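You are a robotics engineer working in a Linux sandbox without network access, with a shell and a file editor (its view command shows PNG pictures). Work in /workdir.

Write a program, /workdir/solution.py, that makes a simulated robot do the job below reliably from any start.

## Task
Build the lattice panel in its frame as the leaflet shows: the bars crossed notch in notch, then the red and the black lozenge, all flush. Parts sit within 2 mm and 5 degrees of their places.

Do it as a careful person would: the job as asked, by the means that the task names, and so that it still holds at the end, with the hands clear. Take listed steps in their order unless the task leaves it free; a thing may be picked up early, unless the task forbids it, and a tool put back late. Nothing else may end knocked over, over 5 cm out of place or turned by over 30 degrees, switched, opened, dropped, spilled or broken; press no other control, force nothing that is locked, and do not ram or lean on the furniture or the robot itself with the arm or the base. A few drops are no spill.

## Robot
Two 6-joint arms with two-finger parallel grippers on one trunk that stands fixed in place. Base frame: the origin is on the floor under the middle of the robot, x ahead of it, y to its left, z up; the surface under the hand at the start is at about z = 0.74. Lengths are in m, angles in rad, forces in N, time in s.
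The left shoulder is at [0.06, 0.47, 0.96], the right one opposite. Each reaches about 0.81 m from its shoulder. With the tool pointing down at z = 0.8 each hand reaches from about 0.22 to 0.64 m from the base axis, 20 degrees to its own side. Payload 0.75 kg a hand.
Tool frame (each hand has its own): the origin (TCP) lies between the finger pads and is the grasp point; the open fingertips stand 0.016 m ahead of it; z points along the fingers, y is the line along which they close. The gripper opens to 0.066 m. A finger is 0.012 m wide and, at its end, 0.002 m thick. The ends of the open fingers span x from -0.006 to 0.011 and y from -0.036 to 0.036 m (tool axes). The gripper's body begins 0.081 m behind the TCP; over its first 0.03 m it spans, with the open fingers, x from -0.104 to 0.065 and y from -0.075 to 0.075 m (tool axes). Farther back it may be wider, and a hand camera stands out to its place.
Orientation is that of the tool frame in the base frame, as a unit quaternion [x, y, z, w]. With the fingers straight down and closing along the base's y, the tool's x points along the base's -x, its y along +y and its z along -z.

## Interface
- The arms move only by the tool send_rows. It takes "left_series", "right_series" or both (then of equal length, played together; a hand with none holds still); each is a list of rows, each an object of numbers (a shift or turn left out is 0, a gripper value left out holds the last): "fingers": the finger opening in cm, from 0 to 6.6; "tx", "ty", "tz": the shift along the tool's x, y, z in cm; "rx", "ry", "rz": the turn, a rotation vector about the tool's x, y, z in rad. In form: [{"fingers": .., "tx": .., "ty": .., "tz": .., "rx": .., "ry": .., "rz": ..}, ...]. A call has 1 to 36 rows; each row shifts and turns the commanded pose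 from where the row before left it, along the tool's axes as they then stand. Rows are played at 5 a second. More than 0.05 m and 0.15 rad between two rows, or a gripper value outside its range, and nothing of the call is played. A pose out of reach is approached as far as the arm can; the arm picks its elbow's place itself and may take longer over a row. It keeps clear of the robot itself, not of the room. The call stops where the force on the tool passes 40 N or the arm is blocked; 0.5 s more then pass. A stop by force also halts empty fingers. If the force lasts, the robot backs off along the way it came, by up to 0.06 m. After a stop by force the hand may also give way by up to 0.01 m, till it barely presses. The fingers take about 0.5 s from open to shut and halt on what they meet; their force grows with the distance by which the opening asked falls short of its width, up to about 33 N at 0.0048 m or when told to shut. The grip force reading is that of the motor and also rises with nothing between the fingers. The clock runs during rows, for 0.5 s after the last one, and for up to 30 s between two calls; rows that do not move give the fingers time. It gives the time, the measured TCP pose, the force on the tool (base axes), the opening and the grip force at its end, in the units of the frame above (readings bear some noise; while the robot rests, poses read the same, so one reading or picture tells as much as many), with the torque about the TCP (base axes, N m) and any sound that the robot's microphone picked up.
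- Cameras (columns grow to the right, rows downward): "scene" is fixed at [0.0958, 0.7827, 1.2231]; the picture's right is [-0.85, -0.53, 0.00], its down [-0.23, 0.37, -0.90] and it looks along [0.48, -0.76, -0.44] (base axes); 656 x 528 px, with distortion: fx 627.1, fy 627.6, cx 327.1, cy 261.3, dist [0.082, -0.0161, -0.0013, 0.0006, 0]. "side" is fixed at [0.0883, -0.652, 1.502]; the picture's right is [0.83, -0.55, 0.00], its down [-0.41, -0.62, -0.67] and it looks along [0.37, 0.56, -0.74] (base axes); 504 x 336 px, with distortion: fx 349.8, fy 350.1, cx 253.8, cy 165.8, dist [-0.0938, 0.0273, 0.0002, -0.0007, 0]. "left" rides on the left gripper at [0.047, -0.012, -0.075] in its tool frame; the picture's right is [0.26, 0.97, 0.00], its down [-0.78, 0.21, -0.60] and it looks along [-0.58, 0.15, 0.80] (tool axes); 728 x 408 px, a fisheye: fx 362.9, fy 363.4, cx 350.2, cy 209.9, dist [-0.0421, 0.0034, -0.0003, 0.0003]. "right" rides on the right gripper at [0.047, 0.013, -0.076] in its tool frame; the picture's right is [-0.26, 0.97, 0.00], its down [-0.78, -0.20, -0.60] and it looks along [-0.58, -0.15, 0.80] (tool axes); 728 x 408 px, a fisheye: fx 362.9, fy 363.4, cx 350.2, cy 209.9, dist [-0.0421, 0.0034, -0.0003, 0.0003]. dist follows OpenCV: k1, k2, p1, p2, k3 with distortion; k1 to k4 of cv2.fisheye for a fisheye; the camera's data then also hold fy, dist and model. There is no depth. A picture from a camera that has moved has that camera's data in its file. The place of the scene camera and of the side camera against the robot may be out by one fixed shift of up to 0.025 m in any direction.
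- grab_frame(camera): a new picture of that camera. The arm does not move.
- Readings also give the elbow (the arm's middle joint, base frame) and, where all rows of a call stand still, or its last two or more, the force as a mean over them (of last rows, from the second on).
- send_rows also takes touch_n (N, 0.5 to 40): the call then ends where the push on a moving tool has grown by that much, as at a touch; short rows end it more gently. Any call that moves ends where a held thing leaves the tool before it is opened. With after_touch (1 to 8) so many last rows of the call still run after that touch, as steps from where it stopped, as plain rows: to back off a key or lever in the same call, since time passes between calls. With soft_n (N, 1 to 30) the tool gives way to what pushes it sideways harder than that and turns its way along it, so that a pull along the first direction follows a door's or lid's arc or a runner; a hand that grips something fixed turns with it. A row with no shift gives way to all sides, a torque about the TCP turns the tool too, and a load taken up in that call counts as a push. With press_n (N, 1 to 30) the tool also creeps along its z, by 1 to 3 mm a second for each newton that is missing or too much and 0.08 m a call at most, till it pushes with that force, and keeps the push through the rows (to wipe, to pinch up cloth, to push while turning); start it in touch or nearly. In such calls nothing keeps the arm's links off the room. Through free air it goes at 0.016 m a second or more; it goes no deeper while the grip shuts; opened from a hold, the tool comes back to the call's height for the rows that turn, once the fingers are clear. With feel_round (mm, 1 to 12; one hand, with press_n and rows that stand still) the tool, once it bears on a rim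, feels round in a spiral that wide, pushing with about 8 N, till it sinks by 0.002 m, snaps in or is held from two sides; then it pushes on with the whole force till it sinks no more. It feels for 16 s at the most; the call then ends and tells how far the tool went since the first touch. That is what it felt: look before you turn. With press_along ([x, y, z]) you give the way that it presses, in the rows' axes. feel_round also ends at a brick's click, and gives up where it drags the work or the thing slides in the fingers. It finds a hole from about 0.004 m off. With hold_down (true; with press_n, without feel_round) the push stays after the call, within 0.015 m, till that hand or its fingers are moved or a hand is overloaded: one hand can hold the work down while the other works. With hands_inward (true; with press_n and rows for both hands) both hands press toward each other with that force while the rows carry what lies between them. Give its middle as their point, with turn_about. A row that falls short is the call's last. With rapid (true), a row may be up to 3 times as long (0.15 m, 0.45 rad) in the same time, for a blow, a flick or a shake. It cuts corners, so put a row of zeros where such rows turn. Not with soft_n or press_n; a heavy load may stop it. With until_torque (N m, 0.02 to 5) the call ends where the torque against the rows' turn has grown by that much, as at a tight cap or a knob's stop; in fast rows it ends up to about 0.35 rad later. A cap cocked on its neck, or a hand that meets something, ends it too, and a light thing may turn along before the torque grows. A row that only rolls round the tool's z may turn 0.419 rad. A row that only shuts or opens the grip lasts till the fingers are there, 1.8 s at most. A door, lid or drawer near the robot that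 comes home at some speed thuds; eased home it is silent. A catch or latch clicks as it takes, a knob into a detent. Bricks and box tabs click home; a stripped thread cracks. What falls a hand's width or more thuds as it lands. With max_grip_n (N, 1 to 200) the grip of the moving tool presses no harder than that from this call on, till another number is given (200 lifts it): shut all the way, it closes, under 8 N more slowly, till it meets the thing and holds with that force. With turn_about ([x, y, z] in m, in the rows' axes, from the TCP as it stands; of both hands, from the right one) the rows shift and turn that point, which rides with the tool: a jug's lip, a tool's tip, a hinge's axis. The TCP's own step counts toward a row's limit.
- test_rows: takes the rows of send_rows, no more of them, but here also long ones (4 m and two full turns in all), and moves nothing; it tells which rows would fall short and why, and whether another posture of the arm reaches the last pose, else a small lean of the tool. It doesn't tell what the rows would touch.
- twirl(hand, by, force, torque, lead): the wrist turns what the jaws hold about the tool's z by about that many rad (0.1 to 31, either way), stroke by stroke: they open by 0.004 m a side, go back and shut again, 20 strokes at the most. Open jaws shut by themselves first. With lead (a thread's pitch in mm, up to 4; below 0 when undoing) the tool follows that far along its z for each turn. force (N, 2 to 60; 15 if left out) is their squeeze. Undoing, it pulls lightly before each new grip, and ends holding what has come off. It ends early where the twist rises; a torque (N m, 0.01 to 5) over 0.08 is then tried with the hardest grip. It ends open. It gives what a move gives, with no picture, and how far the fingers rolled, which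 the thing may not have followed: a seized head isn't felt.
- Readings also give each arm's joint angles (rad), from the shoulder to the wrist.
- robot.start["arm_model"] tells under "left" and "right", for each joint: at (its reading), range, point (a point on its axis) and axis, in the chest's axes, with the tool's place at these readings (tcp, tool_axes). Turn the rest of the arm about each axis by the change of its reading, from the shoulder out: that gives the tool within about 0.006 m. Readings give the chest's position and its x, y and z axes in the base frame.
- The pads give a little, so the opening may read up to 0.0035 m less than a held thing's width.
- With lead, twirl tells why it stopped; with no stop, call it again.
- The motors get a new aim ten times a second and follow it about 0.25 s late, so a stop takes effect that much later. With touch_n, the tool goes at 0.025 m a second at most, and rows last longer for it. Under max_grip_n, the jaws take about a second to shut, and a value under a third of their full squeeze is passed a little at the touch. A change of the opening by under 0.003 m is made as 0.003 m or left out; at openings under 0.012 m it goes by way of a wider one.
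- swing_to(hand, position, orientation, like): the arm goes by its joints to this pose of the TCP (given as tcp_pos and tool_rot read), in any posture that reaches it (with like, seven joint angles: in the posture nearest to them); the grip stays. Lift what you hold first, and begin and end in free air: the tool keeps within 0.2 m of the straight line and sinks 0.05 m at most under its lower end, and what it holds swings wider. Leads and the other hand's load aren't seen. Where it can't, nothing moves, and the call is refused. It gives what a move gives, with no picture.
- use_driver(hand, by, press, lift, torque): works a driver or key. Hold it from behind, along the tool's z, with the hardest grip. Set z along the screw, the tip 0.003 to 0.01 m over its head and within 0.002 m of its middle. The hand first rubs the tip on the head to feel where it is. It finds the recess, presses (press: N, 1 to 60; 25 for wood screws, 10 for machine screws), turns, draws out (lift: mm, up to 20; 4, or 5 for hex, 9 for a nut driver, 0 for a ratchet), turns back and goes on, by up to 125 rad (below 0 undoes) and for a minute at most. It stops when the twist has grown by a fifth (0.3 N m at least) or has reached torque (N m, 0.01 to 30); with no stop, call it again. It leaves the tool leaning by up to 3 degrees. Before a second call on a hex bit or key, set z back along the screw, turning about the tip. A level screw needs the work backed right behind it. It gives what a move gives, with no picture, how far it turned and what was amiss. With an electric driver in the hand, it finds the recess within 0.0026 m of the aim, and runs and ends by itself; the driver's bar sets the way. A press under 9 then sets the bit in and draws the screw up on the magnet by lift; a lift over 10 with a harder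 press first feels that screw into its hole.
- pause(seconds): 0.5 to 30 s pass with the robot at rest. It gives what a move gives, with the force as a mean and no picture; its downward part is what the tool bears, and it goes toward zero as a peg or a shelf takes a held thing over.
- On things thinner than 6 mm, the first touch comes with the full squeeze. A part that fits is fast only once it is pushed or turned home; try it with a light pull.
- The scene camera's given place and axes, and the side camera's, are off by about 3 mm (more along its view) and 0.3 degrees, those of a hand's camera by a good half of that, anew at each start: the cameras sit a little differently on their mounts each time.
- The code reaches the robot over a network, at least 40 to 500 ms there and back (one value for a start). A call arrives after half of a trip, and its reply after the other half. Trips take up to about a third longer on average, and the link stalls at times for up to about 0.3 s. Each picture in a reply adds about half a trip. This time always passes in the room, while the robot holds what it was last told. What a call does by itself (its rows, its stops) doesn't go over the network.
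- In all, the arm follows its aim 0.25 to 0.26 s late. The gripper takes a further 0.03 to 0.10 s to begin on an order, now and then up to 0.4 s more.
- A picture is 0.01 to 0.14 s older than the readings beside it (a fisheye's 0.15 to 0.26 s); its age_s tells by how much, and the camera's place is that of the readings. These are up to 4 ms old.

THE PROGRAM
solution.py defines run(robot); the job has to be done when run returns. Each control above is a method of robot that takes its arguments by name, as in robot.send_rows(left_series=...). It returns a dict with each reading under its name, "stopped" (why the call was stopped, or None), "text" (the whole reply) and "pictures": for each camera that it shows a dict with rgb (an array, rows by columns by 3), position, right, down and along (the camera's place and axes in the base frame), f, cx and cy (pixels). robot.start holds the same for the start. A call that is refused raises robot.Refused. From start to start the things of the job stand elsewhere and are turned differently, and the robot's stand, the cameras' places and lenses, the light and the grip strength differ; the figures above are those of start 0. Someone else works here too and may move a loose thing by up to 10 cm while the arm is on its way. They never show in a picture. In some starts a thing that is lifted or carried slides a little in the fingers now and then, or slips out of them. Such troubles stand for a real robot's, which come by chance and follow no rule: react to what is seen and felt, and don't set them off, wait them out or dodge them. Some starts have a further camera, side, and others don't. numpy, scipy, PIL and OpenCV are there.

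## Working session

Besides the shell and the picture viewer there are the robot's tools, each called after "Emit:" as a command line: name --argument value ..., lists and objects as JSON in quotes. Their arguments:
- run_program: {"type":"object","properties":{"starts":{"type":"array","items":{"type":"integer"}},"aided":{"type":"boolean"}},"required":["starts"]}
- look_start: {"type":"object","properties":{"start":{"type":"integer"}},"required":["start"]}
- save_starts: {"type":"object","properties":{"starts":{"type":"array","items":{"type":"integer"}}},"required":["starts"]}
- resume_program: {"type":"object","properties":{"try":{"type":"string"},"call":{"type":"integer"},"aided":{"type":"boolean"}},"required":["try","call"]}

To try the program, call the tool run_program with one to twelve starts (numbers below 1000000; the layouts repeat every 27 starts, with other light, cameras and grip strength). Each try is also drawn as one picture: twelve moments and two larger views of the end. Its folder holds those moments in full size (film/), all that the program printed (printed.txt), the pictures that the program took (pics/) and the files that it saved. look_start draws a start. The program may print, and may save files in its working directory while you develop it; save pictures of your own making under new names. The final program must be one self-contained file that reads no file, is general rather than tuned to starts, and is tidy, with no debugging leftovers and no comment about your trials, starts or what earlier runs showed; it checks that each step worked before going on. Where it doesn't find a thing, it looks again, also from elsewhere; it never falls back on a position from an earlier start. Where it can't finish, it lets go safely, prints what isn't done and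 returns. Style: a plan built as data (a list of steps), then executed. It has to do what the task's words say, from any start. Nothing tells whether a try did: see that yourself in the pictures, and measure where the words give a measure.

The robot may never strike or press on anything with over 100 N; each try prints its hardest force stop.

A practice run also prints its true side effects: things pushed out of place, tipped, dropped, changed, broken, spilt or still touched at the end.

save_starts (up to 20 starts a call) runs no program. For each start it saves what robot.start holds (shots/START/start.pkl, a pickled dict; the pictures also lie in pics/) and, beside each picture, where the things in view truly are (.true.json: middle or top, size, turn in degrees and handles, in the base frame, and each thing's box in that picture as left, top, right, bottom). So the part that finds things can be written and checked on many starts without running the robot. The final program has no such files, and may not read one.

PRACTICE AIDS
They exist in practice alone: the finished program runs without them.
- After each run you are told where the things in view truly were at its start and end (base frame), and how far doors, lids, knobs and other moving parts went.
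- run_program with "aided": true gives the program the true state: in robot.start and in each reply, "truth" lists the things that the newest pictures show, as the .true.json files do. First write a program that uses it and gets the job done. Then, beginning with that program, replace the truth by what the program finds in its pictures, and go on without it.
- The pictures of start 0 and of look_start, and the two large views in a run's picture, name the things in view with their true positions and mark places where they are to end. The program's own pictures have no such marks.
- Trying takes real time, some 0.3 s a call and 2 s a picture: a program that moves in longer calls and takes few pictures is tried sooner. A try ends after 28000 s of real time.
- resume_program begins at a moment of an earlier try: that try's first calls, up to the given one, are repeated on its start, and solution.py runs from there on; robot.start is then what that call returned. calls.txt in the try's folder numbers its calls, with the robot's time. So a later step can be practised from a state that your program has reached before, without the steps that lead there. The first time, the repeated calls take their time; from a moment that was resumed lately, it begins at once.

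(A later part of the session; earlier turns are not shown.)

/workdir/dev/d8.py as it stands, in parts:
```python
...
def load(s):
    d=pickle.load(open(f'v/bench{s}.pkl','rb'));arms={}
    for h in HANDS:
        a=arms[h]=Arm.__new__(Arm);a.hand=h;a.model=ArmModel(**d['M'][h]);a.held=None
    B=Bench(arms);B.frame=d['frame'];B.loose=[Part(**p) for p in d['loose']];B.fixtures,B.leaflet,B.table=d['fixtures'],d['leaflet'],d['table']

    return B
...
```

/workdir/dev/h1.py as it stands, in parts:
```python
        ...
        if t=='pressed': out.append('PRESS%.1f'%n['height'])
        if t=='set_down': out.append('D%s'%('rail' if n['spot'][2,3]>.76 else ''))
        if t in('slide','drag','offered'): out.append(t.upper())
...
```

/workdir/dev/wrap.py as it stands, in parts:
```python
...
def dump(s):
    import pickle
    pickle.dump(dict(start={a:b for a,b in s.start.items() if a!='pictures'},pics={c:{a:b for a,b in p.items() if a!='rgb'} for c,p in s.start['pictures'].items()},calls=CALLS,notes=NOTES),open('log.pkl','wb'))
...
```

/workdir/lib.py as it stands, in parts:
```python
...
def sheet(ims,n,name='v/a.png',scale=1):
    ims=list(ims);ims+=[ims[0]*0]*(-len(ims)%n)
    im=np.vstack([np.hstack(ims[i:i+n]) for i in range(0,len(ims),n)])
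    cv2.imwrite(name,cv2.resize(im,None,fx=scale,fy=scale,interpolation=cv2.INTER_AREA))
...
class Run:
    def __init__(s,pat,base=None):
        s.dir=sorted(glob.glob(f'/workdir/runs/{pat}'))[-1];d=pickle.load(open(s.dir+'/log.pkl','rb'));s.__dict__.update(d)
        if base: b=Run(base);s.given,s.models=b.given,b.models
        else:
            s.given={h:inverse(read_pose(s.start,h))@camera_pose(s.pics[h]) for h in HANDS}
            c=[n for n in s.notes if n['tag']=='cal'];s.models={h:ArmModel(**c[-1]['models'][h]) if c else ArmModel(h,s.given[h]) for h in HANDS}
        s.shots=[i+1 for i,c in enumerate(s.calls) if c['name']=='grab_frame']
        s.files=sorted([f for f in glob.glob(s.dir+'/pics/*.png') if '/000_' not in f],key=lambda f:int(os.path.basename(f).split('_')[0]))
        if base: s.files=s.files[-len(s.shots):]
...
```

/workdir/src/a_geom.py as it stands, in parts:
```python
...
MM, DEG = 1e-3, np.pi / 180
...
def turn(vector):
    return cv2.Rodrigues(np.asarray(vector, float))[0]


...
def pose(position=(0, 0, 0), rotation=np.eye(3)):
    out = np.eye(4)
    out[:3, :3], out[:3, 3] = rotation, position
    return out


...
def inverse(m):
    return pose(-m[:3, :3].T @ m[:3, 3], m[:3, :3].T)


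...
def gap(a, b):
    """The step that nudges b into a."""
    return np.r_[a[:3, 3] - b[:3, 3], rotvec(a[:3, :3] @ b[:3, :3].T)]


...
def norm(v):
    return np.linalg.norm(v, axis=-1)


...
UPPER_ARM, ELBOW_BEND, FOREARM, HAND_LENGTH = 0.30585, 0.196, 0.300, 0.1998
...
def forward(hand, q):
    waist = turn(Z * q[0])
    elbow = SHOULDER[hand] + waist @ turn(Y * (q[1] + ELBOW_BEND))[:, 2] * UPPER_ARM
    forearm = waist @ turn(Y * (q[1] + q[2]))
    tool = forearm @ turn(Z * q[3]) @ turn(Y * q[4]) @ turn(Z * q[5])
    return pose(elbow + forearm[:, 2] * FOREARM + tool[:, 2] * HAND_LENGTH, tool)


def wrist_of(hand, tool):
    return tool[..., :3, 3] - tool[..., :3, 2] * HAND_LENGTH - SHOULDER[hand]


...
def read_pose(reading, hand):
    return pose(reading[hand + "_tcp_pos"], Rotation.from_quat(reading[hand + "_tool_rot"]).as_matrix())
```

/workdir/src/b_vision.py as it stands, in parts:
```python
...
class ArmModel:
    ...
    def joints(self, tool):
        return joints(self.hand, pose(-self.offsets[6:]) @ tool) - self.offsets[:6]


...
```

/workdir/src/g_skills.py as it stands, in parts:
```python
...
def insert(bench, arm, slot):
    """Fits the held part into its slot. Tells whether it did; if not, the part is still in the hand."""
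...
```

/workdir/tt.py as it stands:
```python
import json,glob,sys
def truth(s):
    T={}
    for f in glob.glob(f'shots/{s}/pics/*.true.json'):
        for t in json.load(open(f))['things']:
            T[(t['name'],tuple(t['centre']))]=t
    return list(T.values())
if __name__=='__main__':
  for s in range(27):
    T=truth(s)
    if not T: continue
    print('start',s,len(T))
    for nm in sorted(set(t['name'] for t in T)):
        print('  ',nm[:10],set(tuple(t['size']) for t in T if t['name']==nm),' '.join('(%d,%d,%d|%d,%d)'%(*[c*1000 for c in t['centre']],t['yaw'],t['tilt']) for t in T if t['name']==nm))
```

```bash
cd /workdir && cat > dev/i1.py <<'E'
from lib import *
# insertion attempts: hover error, outcome
np.set_printoptions(precision=1,suppress=True,linewidth=200)
def mm(v): return np.r_[v[:3]/MM,v[3:]/DEG]
rows=[]
for d in sorted(glob.glob('runs/020_*')+glob.glob('runs/019_*')):
    if not os.path.exists(d+'/log.pkl'): continue
    R=Run(os.path.basename(d));N=R.notes
    for i,n in enumerate(N):
        if n['tag']!='insert': continue
        j=next((k for k in range(i+1,len(N)) if N[k]['tag'] in('insert','slot','set_down','trouble','step')),len(N))
        H=[k for k in range(i,j) if N[k]['tag']=='height']
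        if len(H)<2: continue
        f=[N[k] for k in range(i,H[0]) if N[k]['tag']=='follow']
        g=inverse(n['held'])
        rows.append(dict(run=d[5:],call=n['call'],slot=n['slot'],hand=n['hand'],lean=np.arctan2(g[0,2],-g[2,2])/DEG,H=[mm(N[k]['at']) for k in H],f=f,f2=[N[k] for k in range(H[0],H[1]) if N[k]['tag']=='follow']))
pickle.dump(rows,open('v/ins.pkl','wb'))
for lo,hi in((0,3),(3,6),(6,10),(10,18)):
    S=[r for r in rows if lo<=r['slot']<hi]
    E=np.array([r['H'][0] for r in S]);ok=np.array([r['H'][1][2]<14 for r in S]);home=np.array([r['H'][-1][2]<1 for r in S])
    print(lo,len(S),'rim ok',ok.sum(),'home',home.sum(),'sd',E.std(0),'mean',E.mean(0))
    if hi<=6:
        for r in sorted(S,key=lambda r:r['H'][1][2])[::(3 if hi==3 else 2)]: print('  ',r['run'][2:].replace('_start',':'),r['call'],r['slot'],r['hand'][0],'%3d'%r['lean'],r['H'][0][[0,1,3,4,5]],r['H'][1],'end %.0f'%r['H'][-1][2])
E
./r dev/i1.py
```

```text
0 37 rim ok 29 home 35 sd [0.9 0.7 1.4 0.2 0.2 0.2] mean [ 0.  -0.1 23.8  0.   0.1 -0.1]
   0:13 71 1 l   0 [-0.3  0.   0.  -0.1 -0.1] [-0.8 -0.6 10.7  0.3  0.2  0.1] end -1
   0:1 110 1 l   0 [-0.5 -0.2  0.2  0.3 -0.2] [-0.9 -0.4 11.2 -0.1 -0.   0. ] end -1
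   0:22 69 1 l   0 [ 0.3  0.2  0.1 -0.2  0. ] [ 0.7 -0.8 11.4  0.1 -0.1 -0. ] end -1
   0:19 84 1 l   0 [0.2 0.5 0.1 0.  0.1] [-0.1 -0.1 11.9  0.1  0.  -0. ] end -1
   0:20 94 1 l   0 [-0.8 -0.9  0.   0.2 -0.3] [-0.1 -1.  12.2 -0.   0.  -0.1] end -1
   0:15 80 1 l   0 [-0.4 -0.2  0.   0.2 -0.1] [ 0.2  0.3 12.4  0.1 -0.  -0.2] end -1
   0:19 101 2 l   0 [ 0.3 -0.8  0.3  0.2 -0.4] [ 1.5 -0.4 12.6 -0.2 -0.4 -0.1] end -2
   0:1 93 0 l  10 [-1.   0.2 -0.   0.1  0.2] [-0.6 -0.4 12.8 -0.  -0.1 -0.2] end -1
   0:19 63 0 l   5 [-1.1  0.4  0.1  0.4 -0. ] [-0.4  0.8 13.4 -0.1 -0.1  0.4] end -3
   0:8 117 2 r   5 [ 0.6 -1.4 -0.  -0.1  0.1] [-0.4 -1.6 13.7 -0.1 -0.1  0. ] end -2
   0:13 51 0 l  10 [ 2.6  2.4  0.4 -0.5 -0.1] [ 1.8  0.5 14.5  0.1 -0.1  0.1] end -1
   9:14 63 0 l  14 [ 1.8  0.5  0.2 -0.  -0.1] [ 1.4  1.2 16.8  0.2 -0.3 -0.1] end -1
   9:0 197 0 l  35 [ 1.  -0.5  0.1 -0.1 -0.1] [ 2.6  1.4 18.3  0.2 -0.5  0.2] end 5
3 74 rim ok 39 home 42 sd [1.  1.3 1.7 0.2 0.2 0.2] mean [ 0.3 -0.2 23.3 -0.   0.   0. ]
   0:13 349 4 l   0 [ 1.3  0.2 -0.1 -0.1 -0.1] [ 1.5  0.4  9.9 -0.2 -0.  -0.1] end 6
   0:6 174 4 l   4 [-0.9  0.1 -0.1  0.2  0.3] [-1.   0.6 11.2  0.2  0.1  0.1] end -2
   0:13 330 3 l  19 [ 0.3  0.5  0.2  0.  -0.1] [-0.1  1.  11.4  0.3 -0.1  0. ] end -1
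   0:20 200 5 l -10 [ 0.9 -0.1 -0.  -0.2 -0.2] [ 0.4 -0.1 11.5 -0.   0.   0. ] end -1
   0:19 157 5 l -10 [-0.   0.5  0.1  0.  -0.3] [ 0.5  0.3 11.5 -0.1  0.1  0.1] end -1
   0:6 191 5 l   0 [-0.4  0.8  0.2  0.1 -0.3] [-0.8  0.6 11.6  0.2  0.1 -0.1] end -1
   0:20 182 4 l  -9 [ 0.1  0.1 -0.  -0.2  0.1] [-0.   0.5 11.8 -0.   0.   0. ] end -2
   0:22 123 4 l  15 [ 0.4 -0.   0.1  0.2 -0. ] [-0.3  0.  12.1  0.   0.  -0. ] end -1
   0:15 134 4 l -24 [ 0.3 -0.2 -0.1  0.1 -0.1] [-1.2  0.2 12.5  0.2 -0.  -0.1] end -4
   0:13 318 3 l  19 [-0.3  0.8  0.5  0.3  0.1] [ 0.4  1.1 12.5  0.4 -0.2  0.1] end 8
   0:3 261 4 l  14 [ 0.4 -0.6 -0.3 -0.   0.2] [-0.2  0.4 12.6  0.3 -0.1 -0.2] end 10
   9:26 149 4 l  20 [-0.5  3.1  0.5  0.2  0.2] [ 0.8  0.2 12.7 -0.1 -0.2  0.2] end -2
   0:1 193 3 l  15 [-1.   1.6  0.4  0.3  0.1] [ 0.   0.7 12.9  0.  -0.   0.2] end -1
   0:20 160 3 l  -9 [-0.7  1.   0.   0.2 -0.3] [-1.9  0.7 12.9 -0.3  0.1 -0.3] end -3
   0:19 122 3 l   9 [ 0.1  0.2  0.3  0.2 -0.4] [-0.   0.5 13.2 -0.3 -0.2  0.2] end -1
   9:26 131 3 r  14 [-1.  -0.4 -0.   0.   0. ] [ 0.2 -0.  13.4  0.1 -0.2  0.2] end -1
   0:8 136 3 l   9 [ 1.  -1.  -0.5 -0.2  0. ] [-0.4  0.3 13.4 -0.2 -0.3 -0.1] end 0
   0:8 154 4 l   0 [-0.9  1.8 -0.1  0.2 -0.1] [-1.1  0.2 13.4 -0.1 -0.1 -0. ] end -0
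   9:14 151 5 l   0 [-0.4  0.2  0.1 -0.1  0.2] [ 0.   0.6 13.6 -0.3 -0.   0. ] end -1
   9:14 117 3 l  19 [ 1.   0.9 -0.   0.1  0.2] [-0.8  0.  13.7  0.1  0.1  0.2] end -1
   0:13 594 4 l  14 [ 0.4 -0.6 -0.1  0.  -0.1] [ 1.3  0.2 14.8 -0.  -0.3  0.3] end 11
   0:15 156 5 l  -9 [ 0.1 -0.5 -0.2 -0.2 -0.1] [-0.1 -0.6 14.9 -0.4 -0.2 -0.2] end -1
   0:6 103 3 l  30 [ 0.7  0.3 -0.3 -0.2  0.5] [ 0.4  0.4 15.1 -0.3  0.   0.3] end -3
   0:3 168 3 l   0 [ 1.5 -1.8  0.1 -0.1  0.1] [ 0.8 -1.4 15.5 -0.1  0.1 -0.4] end 7
   0:13 404 4 l  16 [ 2.2 -2.1 -0.1 -0.   0. ] [ 2.2  0.3 15.8  0.2 -0.4  0.1] end -2
   9:0 297 4 l  19 [ 1.1  0.3  0.1 -0.1 -0. ] [ 0.8 -0.2 15.9 -0.1 -0.3  0.2] end -1
   9:0 314 5 l   5 [ 1.2 -0.1  0.1 -0.1  0.1] [ 0.5 -0.4 16.6 -0.1 -0.1 -0.1] end -1
   0:3 299 4 l  14 [-0.   0.3  0.2  0.1 -0.3] [ 1.  -0.8 16.8 -0.2 -0.2 -0. ] end 7
   0:3 222 4 l -10 [ 4.2 -1.5 -0.3 -0.6 -0.1] [ 1.7 -2.4 16.9 -0.6 -0.2 -0.1] end 3
   0:1 211 4 l  14 [-0.3  0.4 -0.   0.   0.1] [ 0.2 -0.5 17.3 -0.3 -0.2 -0.1] end -1
   0:13 417 4 l  10 [ 1.6 -3.6 -0.5 -0.1 -0.1] [ 2.4 -3.1 17.7 -0.3 -0.2  0.1] end 18
   0:13 148 3 l  25 [-0.9  1.8  0.4  0.1  0.1] [ 1.  -1.4 17.9 -0.5 -0.5 -0. ] end 17
   0:13 495 4 l  15 [ 1.3 -1.4 -0.2 -0.   0.2] [ 1.8 -0.9 18.2 -0.1 -0.4  0.1] end 18
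   0:13 195 3 l  24 [-0.6  0.5 -0.   0.1  0.4] [ 0.7 -1.1 18.8 -0.2 -0.6  0.1] end 19
   0:13 205 3 l  25 [ 0.1 -2.2 -0.4 -0.1 -0.1] [ 0.7 -0.8 19.  -0.2 -0.3 -0.2] end 9
   0:13 505 4 l  14 [0.1 0.7 0.4 0.1 0. ] [ 1.3 -2.8 19.2 -0.7 -0.5 -0.1] end 19
   0:3 395 4 l -10 [ 0.6 -0.3 -0.3  0.1  0.1] [ 0.9 -0.9 27.  -0.7 -0.5 -0.1] end 27
6 47 rim ok 38 home 44 sd [0.9 0.9 1.3 0.2 0.2 0.1] mean [ 0.1 -0.1 23.4  0.  -0.  -0. ]
10 92 rim ok 62 home 86 sd [1.  0.9 1.5 0.2 0.2 0.2] mean [ 0.1 -0.  23.7  0.  -0.  -0. ]
```

```bash
cd /workdir && cat > dev/i2.py <<'E'
from lib import *
np.set_printoptions(precision=1,suppress=True,linewidth=200)
rows=pickle.load(open('v/ins.pkl','rb'))
A=np.array([(r['f'][1]['got']-r['f'][1]['wanted'])*1e3 for r in rows]);print('first glide sd',A.std(0),'mean',A.mean(0))
M=np.array([(r['f'][1]['wanted']-r['f'][1]['first'])*1e3 for r in rows]);print('travel median',np.median(abs(M),0))
two=[r for r in rows if len(r['f'])>2];print(len(rows),len(two))
for k in (1,2): print(np.array([(r['f'][k]['got']-r['f'][k]['wanted'])*1e3 for r in two]).std(0))
free=[r for r in rows if r['H'][1][2]<13.5 and r['slot'] not in (3,4,5)]
B=np.array([(r['f2'][0]['got']-r['f2'][0]['wanted'])*1e3 for r in free]);A=np.array([(r['f'][-1]['got']-r['f'][-1]['wanted'])*1e3 for r in free])
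print('descent sd',B.std(0),'corr',[round(np.corrcoef(A[:,j],B[:,j])[0,1],2) for j in range(6)])
for r in [r for r in rows if r['run'] in('020_start13','020_start3') and r['slot'] in(3,4)][8:40:3]:
    print(r['run'],r['call'],r['f'][1]['got'].round(2))
    for f in r['f'][1:]+r['f2'][:1]: print('   move',(f['wanted']-f['first'])*1e3,'err',(f['got']-f['wanted'])*1e3,'cmd-got',(f['wanted']+f['lead']-f['got'])*1e3, gap(f['tool'],f['target'])[:3]/MM)
E
./r dev/i2.py
```

```text
first glide sd [1.7 4.5 8.8 3.9 5.7 4.7] mean [-0.1 -0.   0.7  0.2  0.5 -0.3]
travel median [ 2.1 58.9 22.3  7.1 75.8  8.8]
250 138
[ 1.9  4.9 10.6  4.   6.2  4.9]
[1.6 3.5 8.2 3.4 5.3 4.6]
descent sd [1.2 3.9 7.4 3.  5.9 4. ] corr [np.float64(0.11), np.float64(0.36), np.float64(0.39), np.float64(0.11), np.float64(0.31), np.float64(0.16)]
020_start13 248 [-1.1  1.1  0.8  0.5  1.2 -1.3]
   move [  -1.8   41.4   80.    23.9 -137.1  -52.1] err [-2.4  6.3 -0.6  0.3  9.7 -9.5] cmd-got [ 2.5 -3.9 -4.6 -0.  -4.9 10.5] [-2.3  1.8 -3.8]
   move [  2.4  -4.7   1.   -0.  -11.5   8.8] err [-1.5 -3.  16.6  0.2 -3.6 -3.4] cmd-got [  4.  -30.8 -21.8  -0.3   7.3   8.5] [-2.3  2.2 -3.3]
   move [  1.5  20.9 -14.6   2.5 -15.   -4. ] err [-1.4 -9.3 15.3  5.  -7.9 -4.4] cmd-got [  3.7  11.  -28.9  -4.8  12.    6.6] [-0.4  0.5  1.3]
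020_start13 349 [-1.   0.9  1.1  0.1  1.2 -1.1]
   move [  -1.1   62.5   46.5   -2.1 -105.7   -9.2] err [  2.   -1.4  13.5   0.3 -11.7  -4.6] cmd-got [ -3.   -3.9 -14.   -2.5  11.    2.9] [ 0.  2. -3.]
   move [ -2.    3.  -13.1  -0.3   9.7   4.6] err [ 2.   1.5  1.7  0.8 -6.   3.9] cmd-got [ -3.   -6.6 -22.3  -3.   12.5   0.1] [ 1.3  0.4 -1.3]
   move [ -2.   16.8   1.6  -0.7 -15.6  -4. ] err [ 3.   1.8  3.9 -0.9 -9.4  4.9] cmd-got [-4.  -7.1 -6.  -0.9 10.  -6.1] [ 1.4  0.6 -2.1]
020_start13 404 [-1.1  0.9  1.1  0.3  1.1 -1.2]
   move [  28.1  132.5  -95.6 -104.1   -8.2   53. ] err [  1.8  10.2 -21.5  -2.3  11.2   6.5] cmd-got [  0.1 -17.    2.7   0.3  -5.8  -4. ] [ 2.  -1.9  0.3]
   move [ -1.8  -8.5  21.9   2.5 -13.2  -6.9] err [  2.3   5.4 -18.5  -1.1  10.6   4.4] cmd-got [ -4.2 -45.5  17.9   3.4 -11.8  -5.2] [ 2.4 -1.7  2.2]
   move [ -2.3  13.4  21.3   3.2 -31.8  -8.9] err [ 1.3 -3.4 -6.   6.7 10.  -1. ] cmd-got [ -3.3  -4.7   5.4  -4.5 -11.2   0.2] [2.1 0.5 3.7]
020_start13 451 [-1.1  0.9  1.1  0.4  1.  -1.4]
   move [ -1.3  73.7  32.9   9.1 -89.7 -27.7] err [ -0.2   5.8 -10.4   5.3   1.8  -3.4] cmd-got [ -1.1 -16.5  11.2  -4.4  -6.    4.3] [ 1.7 -1.4 -0. ]
   move [ 0.2 -4.1 10.6 -5.  -3.7  2.7] err [ -0.4   3.6 -11.7  -2.9   5.1  -0.5] cmd-got [  2.3 -47.   13.8  -0.   -9.5   4. ] [ 0.5 -2.1  1.2]
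   move [  0.4  15.8  13.6   6.5 -25.5  -6.6] err [ 0.8 -8.2 -4.2  4.   5.5 -0.1] cmd-got [ 1.6 -3.1  6.3 -3.7 -9.8  1.4] [ 2.  -1.   5.9]
020_start13 495 [-1.1  0.9  1.1  0.4  1.  -1.4]
   move [  2.2  74.9  30.4   6.  -99.9 -27.1] err [ 2.   5.2  2.2  1.8 -0.8 -7.8] cmd-got [  1.1 -16.4   1.6  -1.   -2.4   8.2] [ 0.5  2.  -3.4]
   move [-2.  -3.5 -1.9 -1.5 -1.1  7.1] err [ 1.6  3.6 -9.9 -1.2  3.2  0.2] cmd-got [ -2.9 -47.7  -1.9  -1.   -6.3   3.8] [ 1.5 -1.2  0.8]
   move [ -1.6  15.8  11.8   4.5 -23.6  -7.1] err [ 0.1 -6.8 -7.4  5.8 12.  -1.8] cmd-got [ -1.5  -5.   11.   -4.9 -15.1   3.2] [ 1.9 -0.6  6.1]
020_start13 582 [-1.1  0.9  1.2  0.4  1.  -1.4]
   move [  1.8  79.4  17.8   3.1 -87.4 -15.6] err [  0.2  -3.5  10.4   5.6 -10.  -10.5] cmd-got [ 2.  -6.9 -7.2 -2.3  7.1  8.3] [ 0.4  0.9 -0.7]
   move [ -0.2  24.5  -7.7  -1.9 -12.7   3. ] err [ 1.2 -5.2  5.9  2.6  1.3 -9.5] cmd-got [-2.  -4.8 -2.7  0.7 -3.1  8.6] [0.4 1.6 1.3]
020_start3 154 [-0.9  0.9  1.  -0.1  1.3 -1. ]
   move [   3.6   46.    68.1   -0.4 -114.6   11.7] err [ -1.1  16.5 -28.6   0.6  19.   -3.3] cmd-got [  5.6 -22.2  30.5  -4.1 -25.5  11.8] [ 0.7 -1.9 -1.1]
   move [  1.1 -14.9  29.1  -0.6 -21.    3.3] err [ -0.6  13.9 -26.7  -0.6  18.   -2.3] cmd-got [  5.1 -53.5  28.6  -2.9 -24.6  11.2] [ 0.8 -1.9 -0.2]
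   move [  0.6   3.9  30.6   0.6 -39.7   2.4] err [  2.4  -0.6 -14.7   2.5  11.4   4.9] cmd-got [  2.   -5.1  16.7  -1.1 -17.9   4. ] [ 2.8 -0.9  4.5]
020_start3 199 [-0.8  0.9  1.  -0.2  1.3 -0.8]
   move [  4.9  58.7  48.2  -0.9 -98.1  21.1] err [  0.7   5.5 -12.7   1.2   1.    1.5] cmd-got [  5.7 -13.6  14.8  -6.1  -9.5   9.1] [ 2.3 -1.6  0.3]
   move [-0.7 -3.9 13.1 -1.2 -2.9 -1.2] err [ -1.5   4.6 -18.1  -0.3  14.1  -2. ] cmd-got [  1.3 -45.8  21.7  -4.6 -22.7   3.4] [ 0.6 -2.1  2.6]
   move [  1.5  13.7  21.4  -0.5 -35.4   4.9] err [  2.6   7.2 -18.1   1.7  11.    5.1] cmd-got [  3.8 -15.9  21.7  -6.6 -21.3   5.3] [ 2.7 -0.5  1. ]
020_start3 251 [-1.   0.7  1.5  0.2  0.9 -1.1]
   move [   0.6   71.2   44.9   28.3 -121.9  -36.4] err [  2.8   8.5 -14.4  -7.5  10.1  11. ] cmd-got [  2.8 -15.9  17.7   7.9 -20.3  -7.9] [ 1.4 -0.9 -0.8]
   move [ -2.8  -6.6  14.7   8.1 -12.2 -11.9] err [-0.8  5.8 -8.1 -3.   4.   1.8] cmd-got [  0.6 -43.9  13.1   4.2 -15.3  -0.1] [ 0.1 -1.3 -0.9]
   move [  0.8  15.8  10.4   9.4 -26.8 -11.3] err [-1.2 -9.2 -8.4  1.   9.   2. ] cmd-got [  7.    0.8  14.4   0.6 -20.8  -0.4] [ 1.6 -2.6  6.8]
020_start3 299 [-1.   0.7  1.5  0.2  0.9 -1.1]
   move [ -2.4  85.4  22.6  25.3 -96.7 -43.1] err [ 0.2  2.7 -0.6  0.4  0.1  5.2] cmd-got [ -0.  -12.9   8.1  -1.  -12.6  -2.4] [-0.   0.3 -1.2]
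   move [ -0.2  20.9   2.8   6.2 -24.8 -15.2] err [ 0.4 -8.8 -0.9  0.6  3.9  1.8] cmd-got [ -0.2  -1.7   8.4  -1.2 -16.4   0.3] [ 1.  -0.7  4.7]
020_start3 395 [-0.8  0.9  1.  -0.1  1.3 -0.8]
   move [ -26.     7.2  144.3   62.8 -218.1  -22.8] err [ 2.  -4.8 -2.6 -4.2  5.3  2. ] cmd-got [ -2.6  -2.7   7.6   4.4 -12.   -2.2] [ 0.6 -0.3  3.4]
   move [ -2.   24.9   5.8   3.7 -28.5  -0.4] err [  1.1 -32.5   9.8  -2.6   7.9   2.8] cmd-got [ -2.   25.   -4.5  -1.1 -15.3   5. ] [ 0.9 -0.9 15.1]
```

```bash
cd /workdir && sed -n 60,64p runs/020_start13/calls.txt | cut -c1-400; cat dev/plot.py | head -30; cat > dev/i3.py <<'E'
from lib import *
sys.path.insert(0,'dev')
# residual (wanted lead model w/o learning) in Cartesian terms over time
def leads(q):
    upper, fore = np.sin(q[1] + ELBOW_BEND), np.sin(q[1] + q[2])
    middle = np.array([0, -1 - 17 * upper - 9 * fore, -6.5, 0, 0, 0]);half = np.array([2.4, 11.5 + 7.5 * upper - 3 * fore, 6, 2.2, 3.5, 2.5])
    return np.array([middle - half, middle + half]) * 1e-3
ims=[]
for s in sys.argv[1:]:
    R=Run(s);im=np.full((300,1500,3),255,np.uint8)
    cv2.line(im,(0,150),(1500,150),(0,0,0))
    for i,c in enumerate(R.calls):
        if c['name']=='swing_to' and c['args']['hand']=='left': cv2.line(im,(int(i*1.5),0),(int(i*1.5),300),(200,200,200))
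    for n in R.notes:
        if n['tag']=='follow' and n['hand']=='left' and n['free']:
            q=n['got'];cmd=n['wanted']+n['lead'];e=(n['wanted']>n['before']).astype(int)
            exp=cmd-leads(q)[e,range(6)]
            r=(norm(wrist_of('left',forward('left',q)))-norm(wrist_of('left',forward('left',exp))))/MM
            cv2.circle(im,(int(n['call']*1.5),int(150-r*30)),2,(0,0,255) if q[2]<1.3 else (255,0,0),-1)
    ims.append(im)
sheet(ims,1)
E
./r dev/i3.py 020_start13 020_start3 020_start19
```

```text
60 114.2 s send_rows
61 115.5 s send_rows
62 117.3 s send_rows
63 121.8 s send_rows
64 121.9 s grab_frame
import numpy as np,cv2
def plot(series,fn,W=620,H=300,cols=3):
    tiles=[]
    for title,curves in series:
        im=np.full((H,W,3),255,np.uint8)
        xs=np.concatenate([np.asarray(c[0],float) for c in curves]);ys=np.concatenate([np.asarray(c[1],float) for c in curves])
        x0,x1,y0,y1=xs.min(),xs.max()+1e-9,ys.min(),ys.max()+1e-9
        f=lambda x,y:(int(50+(x-x0)/(x1-x0)*(W-60)),int(H-20-(y-y0)/(y1-y0)*(H-45)))
        for t in np.linspace(y0,y1,6):
            cv2.line(im,f(x0,t),f(x1,t),(225,225,225));cv2.putText(im,'%.3g'%t,(0,f(x0,t)[1]+4),0,0.4,(0,0,0))
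        for t in np.linspace(x0,x1,6): cv2.putText(im,'%.3g'%t,(f(t,y0)[0]-15,H-5),0,0.4,(0,0,0))
        for c,col in zip(curves,[(255,0,0),(0,0,255),(0,150,0),(0,0,0),(200,0,200),(0,160,200)]*3):
            P=[f(x,y) for x,y in zip(c[0],c[1])]
            if len(c)<3: cv2.polylines(im,[np.array(P)],False,col,1,cv2.LINE_AA)
            for p in P: cv2.circle(im,p,2,col,-1)
        cv2.putText(im,title,(55,15),0,0.5,(0,0,0));tiles.append(im)
    while len(tiles)%cols: tiles.append(tiles[0]*0+255)
    cv2.imwrite(fn,np.vstack([np.hstack(tiles[i:i+cols]) for i in range(0,len(tiles),cols)]))
```

View /workdir/v/a.png

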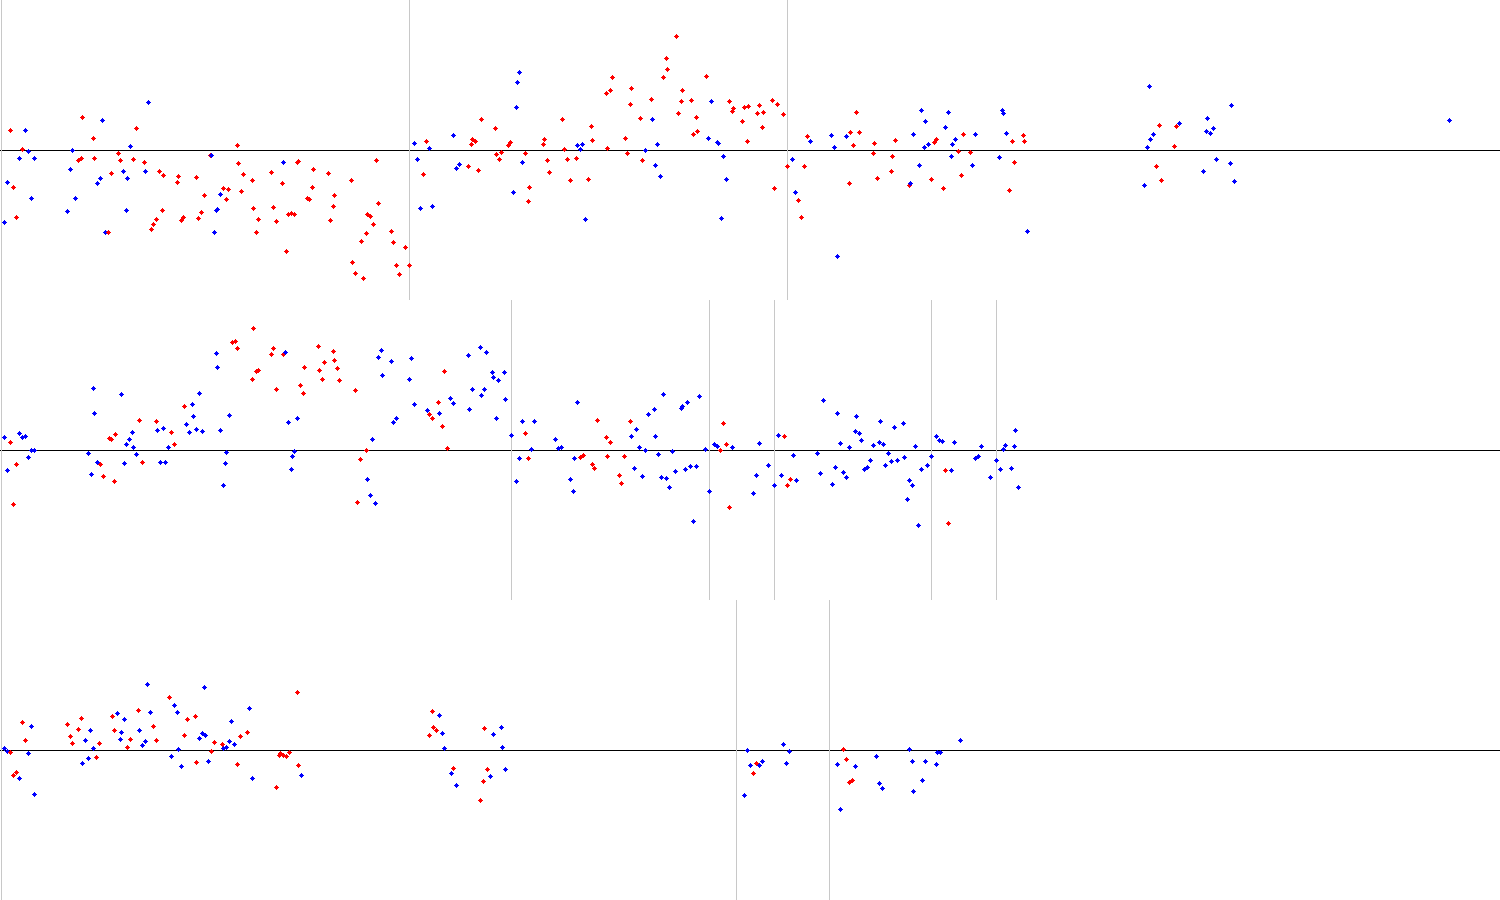

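```bash
cd /workdir && cat > dev/i4.py <<'E'
from lib import *
def leads(q):
    upper, fore = np.sin(q[1] + ELBOW_BEND), np.sin(q[1] + q[2])
    middle = np.array([0, -1 - 17 * upper - 9 * fore, -6.5, 0, 0, 0]);half = np.array([2.4, 11.5 + 7.5 * upper - 3 * fore, 6, 2.2, 3.5, 2.5])
    return np.array([middle - half, middle + half]) * 1e-3
RS=[Run(s) for s in ('020_start13','020_start3','020_start19','020_start1')]
def rq(m,dp,dq):
    q=Rotation.from_matrix(m[:3,:3]).as_quat()
    return pose(m[:3,3].round(dp),Rotation.from_quat(q.round(dq)).as_matrix())
def test(dt=9,dr=9,rowp=None,callp=None,sw=None,mode=0):
    E=[]
    for R in RS:
        h='left';aim=read_pose(R.start,h);F={n['call']:n for n in R.notes if n['tag']=='follow' and n['hand']==h and n['free']}
        for i,c in enumerate(R.calls):
            if 'out' not in c: continue
            a=c['args']
            if c['name']=='swing_to' and a['hand']==h:
                aim=pose(a['position'],Rotation.from_quat(a['orientation']).as_matrix())
                if sw: aim=rq(aim,*sw)
            if c['name']=='send_rows' and h+'_series' in a:
                for r in a[h+'_series']:
                    t=np.round([r.get(k,0) for k in('tx','ty','tz')],dt)/100;w=np.round([r.get(k,0) for k in('rx','ry','rz')],dr)
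                    if mode==1 and norm(w)<1e-3: w=w*0
                    aim=aim@pose(t,turn(w))
                    if rowp: aim=rq(aim,*rowp)
                if callp: aim=rq(aim,*callp)
                if c['out']['stopped']: aim=read_pose(c['out'],h)
            if i+1 in F:
                n=F[i+1];q=n['got'];e=(n['wanted']>n['before']).astype(int)
                exp=joints(h,aim)-leads(q)[e,range(6)]
                g=gap(forward(h,q),forward(h,exp));E.append(np.r_[g[:3]/MM,g[3:]*1e3])
    return np.sqrt((np.clip(E,-15,15)**2).mean(0)).round(2)
print('none',test())
for dt,dr in ((2,9),(1,9),(9,3),(9,4),(2,3),(3,3),(2,4),(3,4)): print('rows',dt,dr,test(dt,dr))
for p in ((4,3),(4,4),(4,5),(4,9),(3,9)): print('pose/row',p,test(rowp=p),'pose/call',test(callp=p))
print('tiny',test(mode=1))
E
./r dev/i4.py
```

```text
none [1.3  1.35 2.29 3.75 3.84 3.15]
rows 2 9 [1.15 1.06 2.15 3.74 3.83 3.15]
rows 1 9 [5.35 6.82 7.65 3.68 3.84 3.15]
rows 9 3 [1.94 1.76 2.73 5.18 8.49 6.13]
rows 9 4 [1.36 1.35 2.31 3.8  3.76 3.24]
rows 2 3 [2.18 1.45 2.64 5.18 8.49 6.13]
rows 3 3 [1.94 1.74 2.73 5.18 8.49 6.13]
rows 2 4 [1.18 1.06 2.17 3.8  3.76 3.24]
rows 3 4 [1.36 1.32 2.3  3.8  3.76 3.24]
pose/row (4, 3) [ 3.72  2.9   4.89  9.37  9.43 10.3 ] pose/call [1.58 1.41 2.43 5.34 6.08 5.63]
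pose/row (4, 4) [1.53 1.61 2.39 4.12 4.07 3.35] pose/call [1.32 1.34 2.3  3.87 3.82 3.17]
pose/row (4, 5) [1.55 1.55 2.37 3.78 3.83 3.16] pose/call [1.28 1.29 2.27 3.73 3.83 3.16]
pose/row (4, 9) [1.53 1.59 2.35 3.75 3.84 3.15] pose/call [1.3  1.3  2.25 3.74 3.84 3.15]
pose/row (3, 9) [8.27 5.82 7.46 3.79 3.86 3.15] pose/call [2.56 2.75 3.07 3.74 3.84 3.15]
tiny [2.65 1.77 2.71 4.91 7.22 8.3 ]
```

```bash
cd /workdir && cat >> dev/i4.py <<'E'
def sig(v,n): return np.array([float('%.*g'%(n,x)) for x in v])
def series(R,ft,fr):
    h='left';aim=read_pose(R.start,h);F={n['call']:n for n in R.notes if n['tag']=='follow' and n['hand']==h and n['free']};E=[]
    for i,c in enumerate(R.calls):
        if 'out' not in c: continue
        a=c['args']
        if c['name']=='swing_to' and a['hand']==h: aim=pose(a['position'],Rotation.from_quat(a['orientation']).as_matrix())
        if c['name']=='send_rows' and h+'_series' in a:
            for r in a[h+'_series']: aim=aim@pose(ft([r.get(k,0) for k in('tx','ty','tz')])/100,turn(fr([r.get(k,0) for k in('rx','ry','rz')])))
            if c['out']['stopped']: aim=read_pose(c['out'],h)
        if i+1 in F:
            n=F[i+1];q=n['got'];e=(n['wanted']>n['before']).astype(int);exp=joints(h,aim)-leads(q)[e,range(6)]
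            E.append((i,(norm(wrist_of(h,forward(h,q)))-norm(wrist_of(h,forward(h,exp))))/MM))
    return np.array(E)
ims=[]
for R in RS[:2]:
    im=np.full((300,1500,3),255,np.uint8);cv2.line(im,(0,150),(1500,150),(0,0,0))
    for col,ft,fr in (((0,0,255),np.array,np.array),((0,150,0),lambda t:np.round(t,2),np.array),((255,0,0),lambda t:np.round(t,2),lambda t:np.round(t,4))):
        S=series(R,ft,fr);print(S[:,1].std())
        for i,r in S: cv2.circle(im,(int(i*2),int(150-r*30)),2,col,-1)
    ims.append(im)
sheet(ims,1)
E
./r dev/i4.py | tail -6
```

```text
1.414514382315813
0.9732764275869266
1.0289633880590303
1.3460223375238527
0.9301591041589452
0.940193331188511
```

View /workdir/v/a.png

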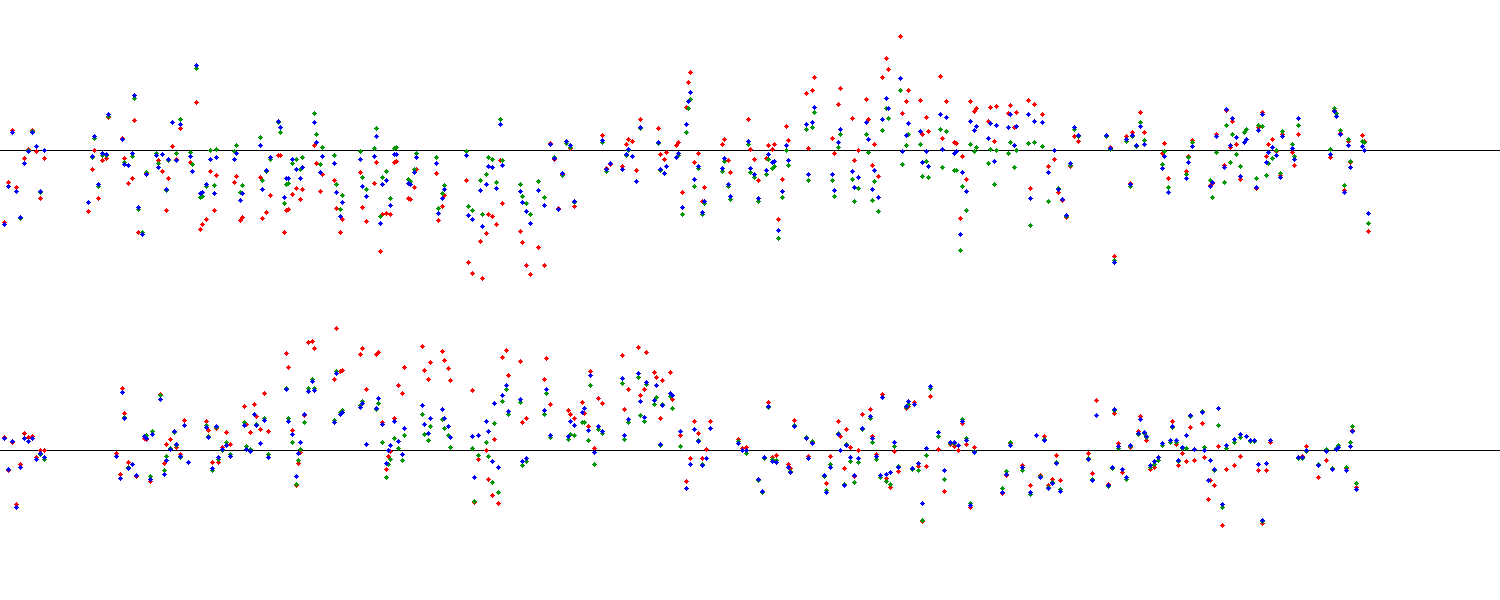

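```bash
cd /workdir && cat dev/ed.py dev/f6.py; cat dev/res.py | head -60; cat tt.py; ./r dev/l1.py 020_start3 245 275
```

```text
def sub(f,a,b,c=1):
    f='/workdir/src/'+{'a':'a_geom','b':'b_vision','c':'c_arm','d':'d_scene','e':'e_bench','f':'f_routes','g':'g_skills','z':'z_main'}.get(f,f)+'.py'
    s=open(f).read();assert s.count(a)>=1,(f,a[:60]);assert c==0 or s.count(a)==1,('many',a[:60]);open(f,'w').write(s.replace(a,b))
def redef(f,name,text,indent=''):
    "replace a whole def (or class) by text"
    import re
    f='/workdir/src/'+{'a':'a_geom','b':'b_vision','c':'c_arm','d':'d_scene','e':'e_bench','f':'f_routes','g':'g_skills','z':'z_main'}.get(f,f)+'.py'
    L=open(f).read().split('\n');i=[k for k,l in enumerate(L) if re.match(indent+r'(def|class) '+name+r'\b',l)];assert len(i)==1,(name,i);i=i[0]
    j=i+1
    while j<len(L) and (not L[j].strip() or L[j].startswith(indent+' ')): j+=1
    while not L[j-1].strip(): j-=1
    if text.strip(): L[i:j]=text.strip('\n').split('\n')
    else:
        while j<len(L) and not L[j].strip(): j+=1
        L[i:j]=[]
    open(f,'w').write('\n'.join(L))
from lib import *
# jam test: builds a main that wiggles from a recorded state
R=Run(sys.argv[1]);n=int(sys.argv[2]);k=[k for k in R.notes if k['tag']=='follow' and k['call']==n][0];h=k['hand'];m=R.models[h]
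L=lambda a:'np.array(%s)'%np.round(a,7).tolist()
open('dev/res.py','w').write(f'''
def run(robot):
    a=Arm.__new__(Arm);a.robot=robot;a.hand='{h}';a.take(robot.start);a.given_mount={L(R.given[h])};a.model=ArmModel('{h}',{L(m.mount)},{L(m.offsets)},{L(m.cast)});a.lead_error=np.zeros((2,6));a.held=None
    a.aim=forward('{h}',{L(k['wanted']+k['lead'])});t0=a.tool
    def say(t):
        o=CALLS[-1]['out'];g=gap(a.tool,t0);print(t,np.round(g[:3]/MM,1),np.round(g[3:]/DEG,1),o['{h}_wrist_force'])
    a.push([np.zeros(3)]*2);say('relax')
    a.push([-4*Z,-8*Z,-8*Z]);say('push')
    along=a.tool[:3,0]*(1,1,0)
    for amp in (2,3.5):
        a.push([-7*Z+amp*s*along for s in (1,1,-1,-1,1,1,-1,-1,0)]);say('wiggle')
    a.push([-8*Z]*3);say('push')
''')

def run(robot):
    a=Arm.__new__(Arm);a.robot=robot;a.hand='left';a.take(robot.start);a.given_mount=np.array([[0.257254, -0.7752357, -0.5769142, 0.0476331], [0.9663403, 0.2079948, 0.1514088, -0.0125616], [0.0026177, -0.5964459, 0.802649, -0.0763296], [0.0, 0.0, 0.0, 1.0]]);a.model=ArmModel('left',np.array([[0.2577813, -0.7754443, -0.5763983, 0.0457929], [0.9661951, 0.2093442, 0.1504728, -0.0102069], [0.0039824, -0.5957023, 0.8031955, -0.075738], [0.0, 0.0, 0.0, 1.0]]),np.array([0.0433872, -0.0001823, -0.0122148, -0.1188059, 0.0258095, -0.0318106, 0.0004938, 0.0010303, -0.0005297]),np.array([-0.0022789, 0.0, -0.0083453]));a.lead_error=np.zeros((2,6));a.held=None
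    a.aim=forward('left',np.array([-0.9994272, 1.0534432, 0.8210536, 0.124765, 1.2555848, -1.0289913]));t0=a.tool
    def say(t):
        o=CALLS[-1]['out'];g=gap(a.tool,t0);print(t,np.round(g[:3]/MM,1),np.round(g[3:]/DEG,1),o['left_wrist_force'])
    a.push([np.zeros(3)]*2);say('relax')
    a.push([-4*Z,-8*Z,-8*Z]);say('push')
    along=a.tool[:3,0]*(1,1,0)
    for amp in (2,3.5):
        a.push([-7*Z+amp*s*along for s in (1,1,-1,-1,1,1,-1,-1,0)]);say('wiggle')
    a.push([-8*Z]*3);say('push')
import json,glob,sys
def truth(s):
    T={}
    for f in glob.glob(f'shots/{s}/pics/*.true.json'):
        for t in json.load(open(f))['things']:
            T[(t['name'],tuple(t['centre']))]=t
    return list(T.values())
if __name__=='__main__':
  for s in range(27):
    T=truth(s)
    if not T: continue
    print('start',s,len(T))
    for nm in sorted(set(t['name'] for t in T)):
        print('  ',nm[:10],set(tuple(t['size']) for t in T if t['name']==nm),' '.join('(%d,%d,%d|%d,%d)'%(*[c*1000 for c in t['centre']],t['yaw'],t['tilt']) for t in T if t['name']==nm))
246 0s loose sup 0.89 score 0.72 [-1.9  0.6 -0.4  0.1  0.2  0.7] (2, 2)
248 544s reach [-0.2  0.6  2.2  0.3  0.   0.1]
251 0s held sup 0.97 tries [97. 97.] [-0.  -0.1 -1.  -0.6 -0.  -0.1]
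251 0s insert left slot 4 cost 0.0 lean 14
253 0s held sup 0.86 tries [86. 86.] [ 0.   0.  -0.1 -0.2  0.  -0.1]
253 0s frame sup 0.85 seen 0.25 [ 1.2 -0.3  0.5  0.   0.  -0.6]
255 560s height [ 0.  -1.3 22.1  0.   0.1  0. ]
256 561s height [ 1.6 -2.7 18.9 -0.3 -0.4 -0.1]
257 565s height [ 2.9 -5.1 19.  -0.8 -0.4 -0. ]
258 568s height [ 2.1 -4.  18.8 -0.7 -0.5 -0. ]
259 572s height [ 1.7 -3.2 18.8 -0.7 -0.5 -0. ]
261 576s insert left slot 4 cost 0.0 lean 14
263 0s held sup 0.88 tries [88. 88.] [ 0.1  0.1 -0.3 -0.3 -0.3  0. ]
263 0s frame sup 0.86 seen 0.25 [ 0.8 -0.2  0.4  0.   0.  -0.1]
264 581s height [ 0.4 -0.6 23.1 -0.3 -0.   0.2]
265 583s height [-0.2  0.4 12.6  0.3 -0.1 -0.2]
267 586s height [ 1.9 -0.  11.2 -0.2  0.   0.7]
269 591s height [ 0.7  0.8 10.6 -0.7  1.4  1.1]
271 595s height [-0.2  0.7  9.6 -0.8  2.4  1.2]
273 599s insert left slot 4 cost 0.0 lean 14
275 0s held sup 0.95 tries [95. 95.] [ 0.3  0.4  0.2 -0.7  0.8 -0.3]
275 0s frame sup 0.89 seen 0.25 [0.5 0.2 0.5 0.  0.  0. ]
```

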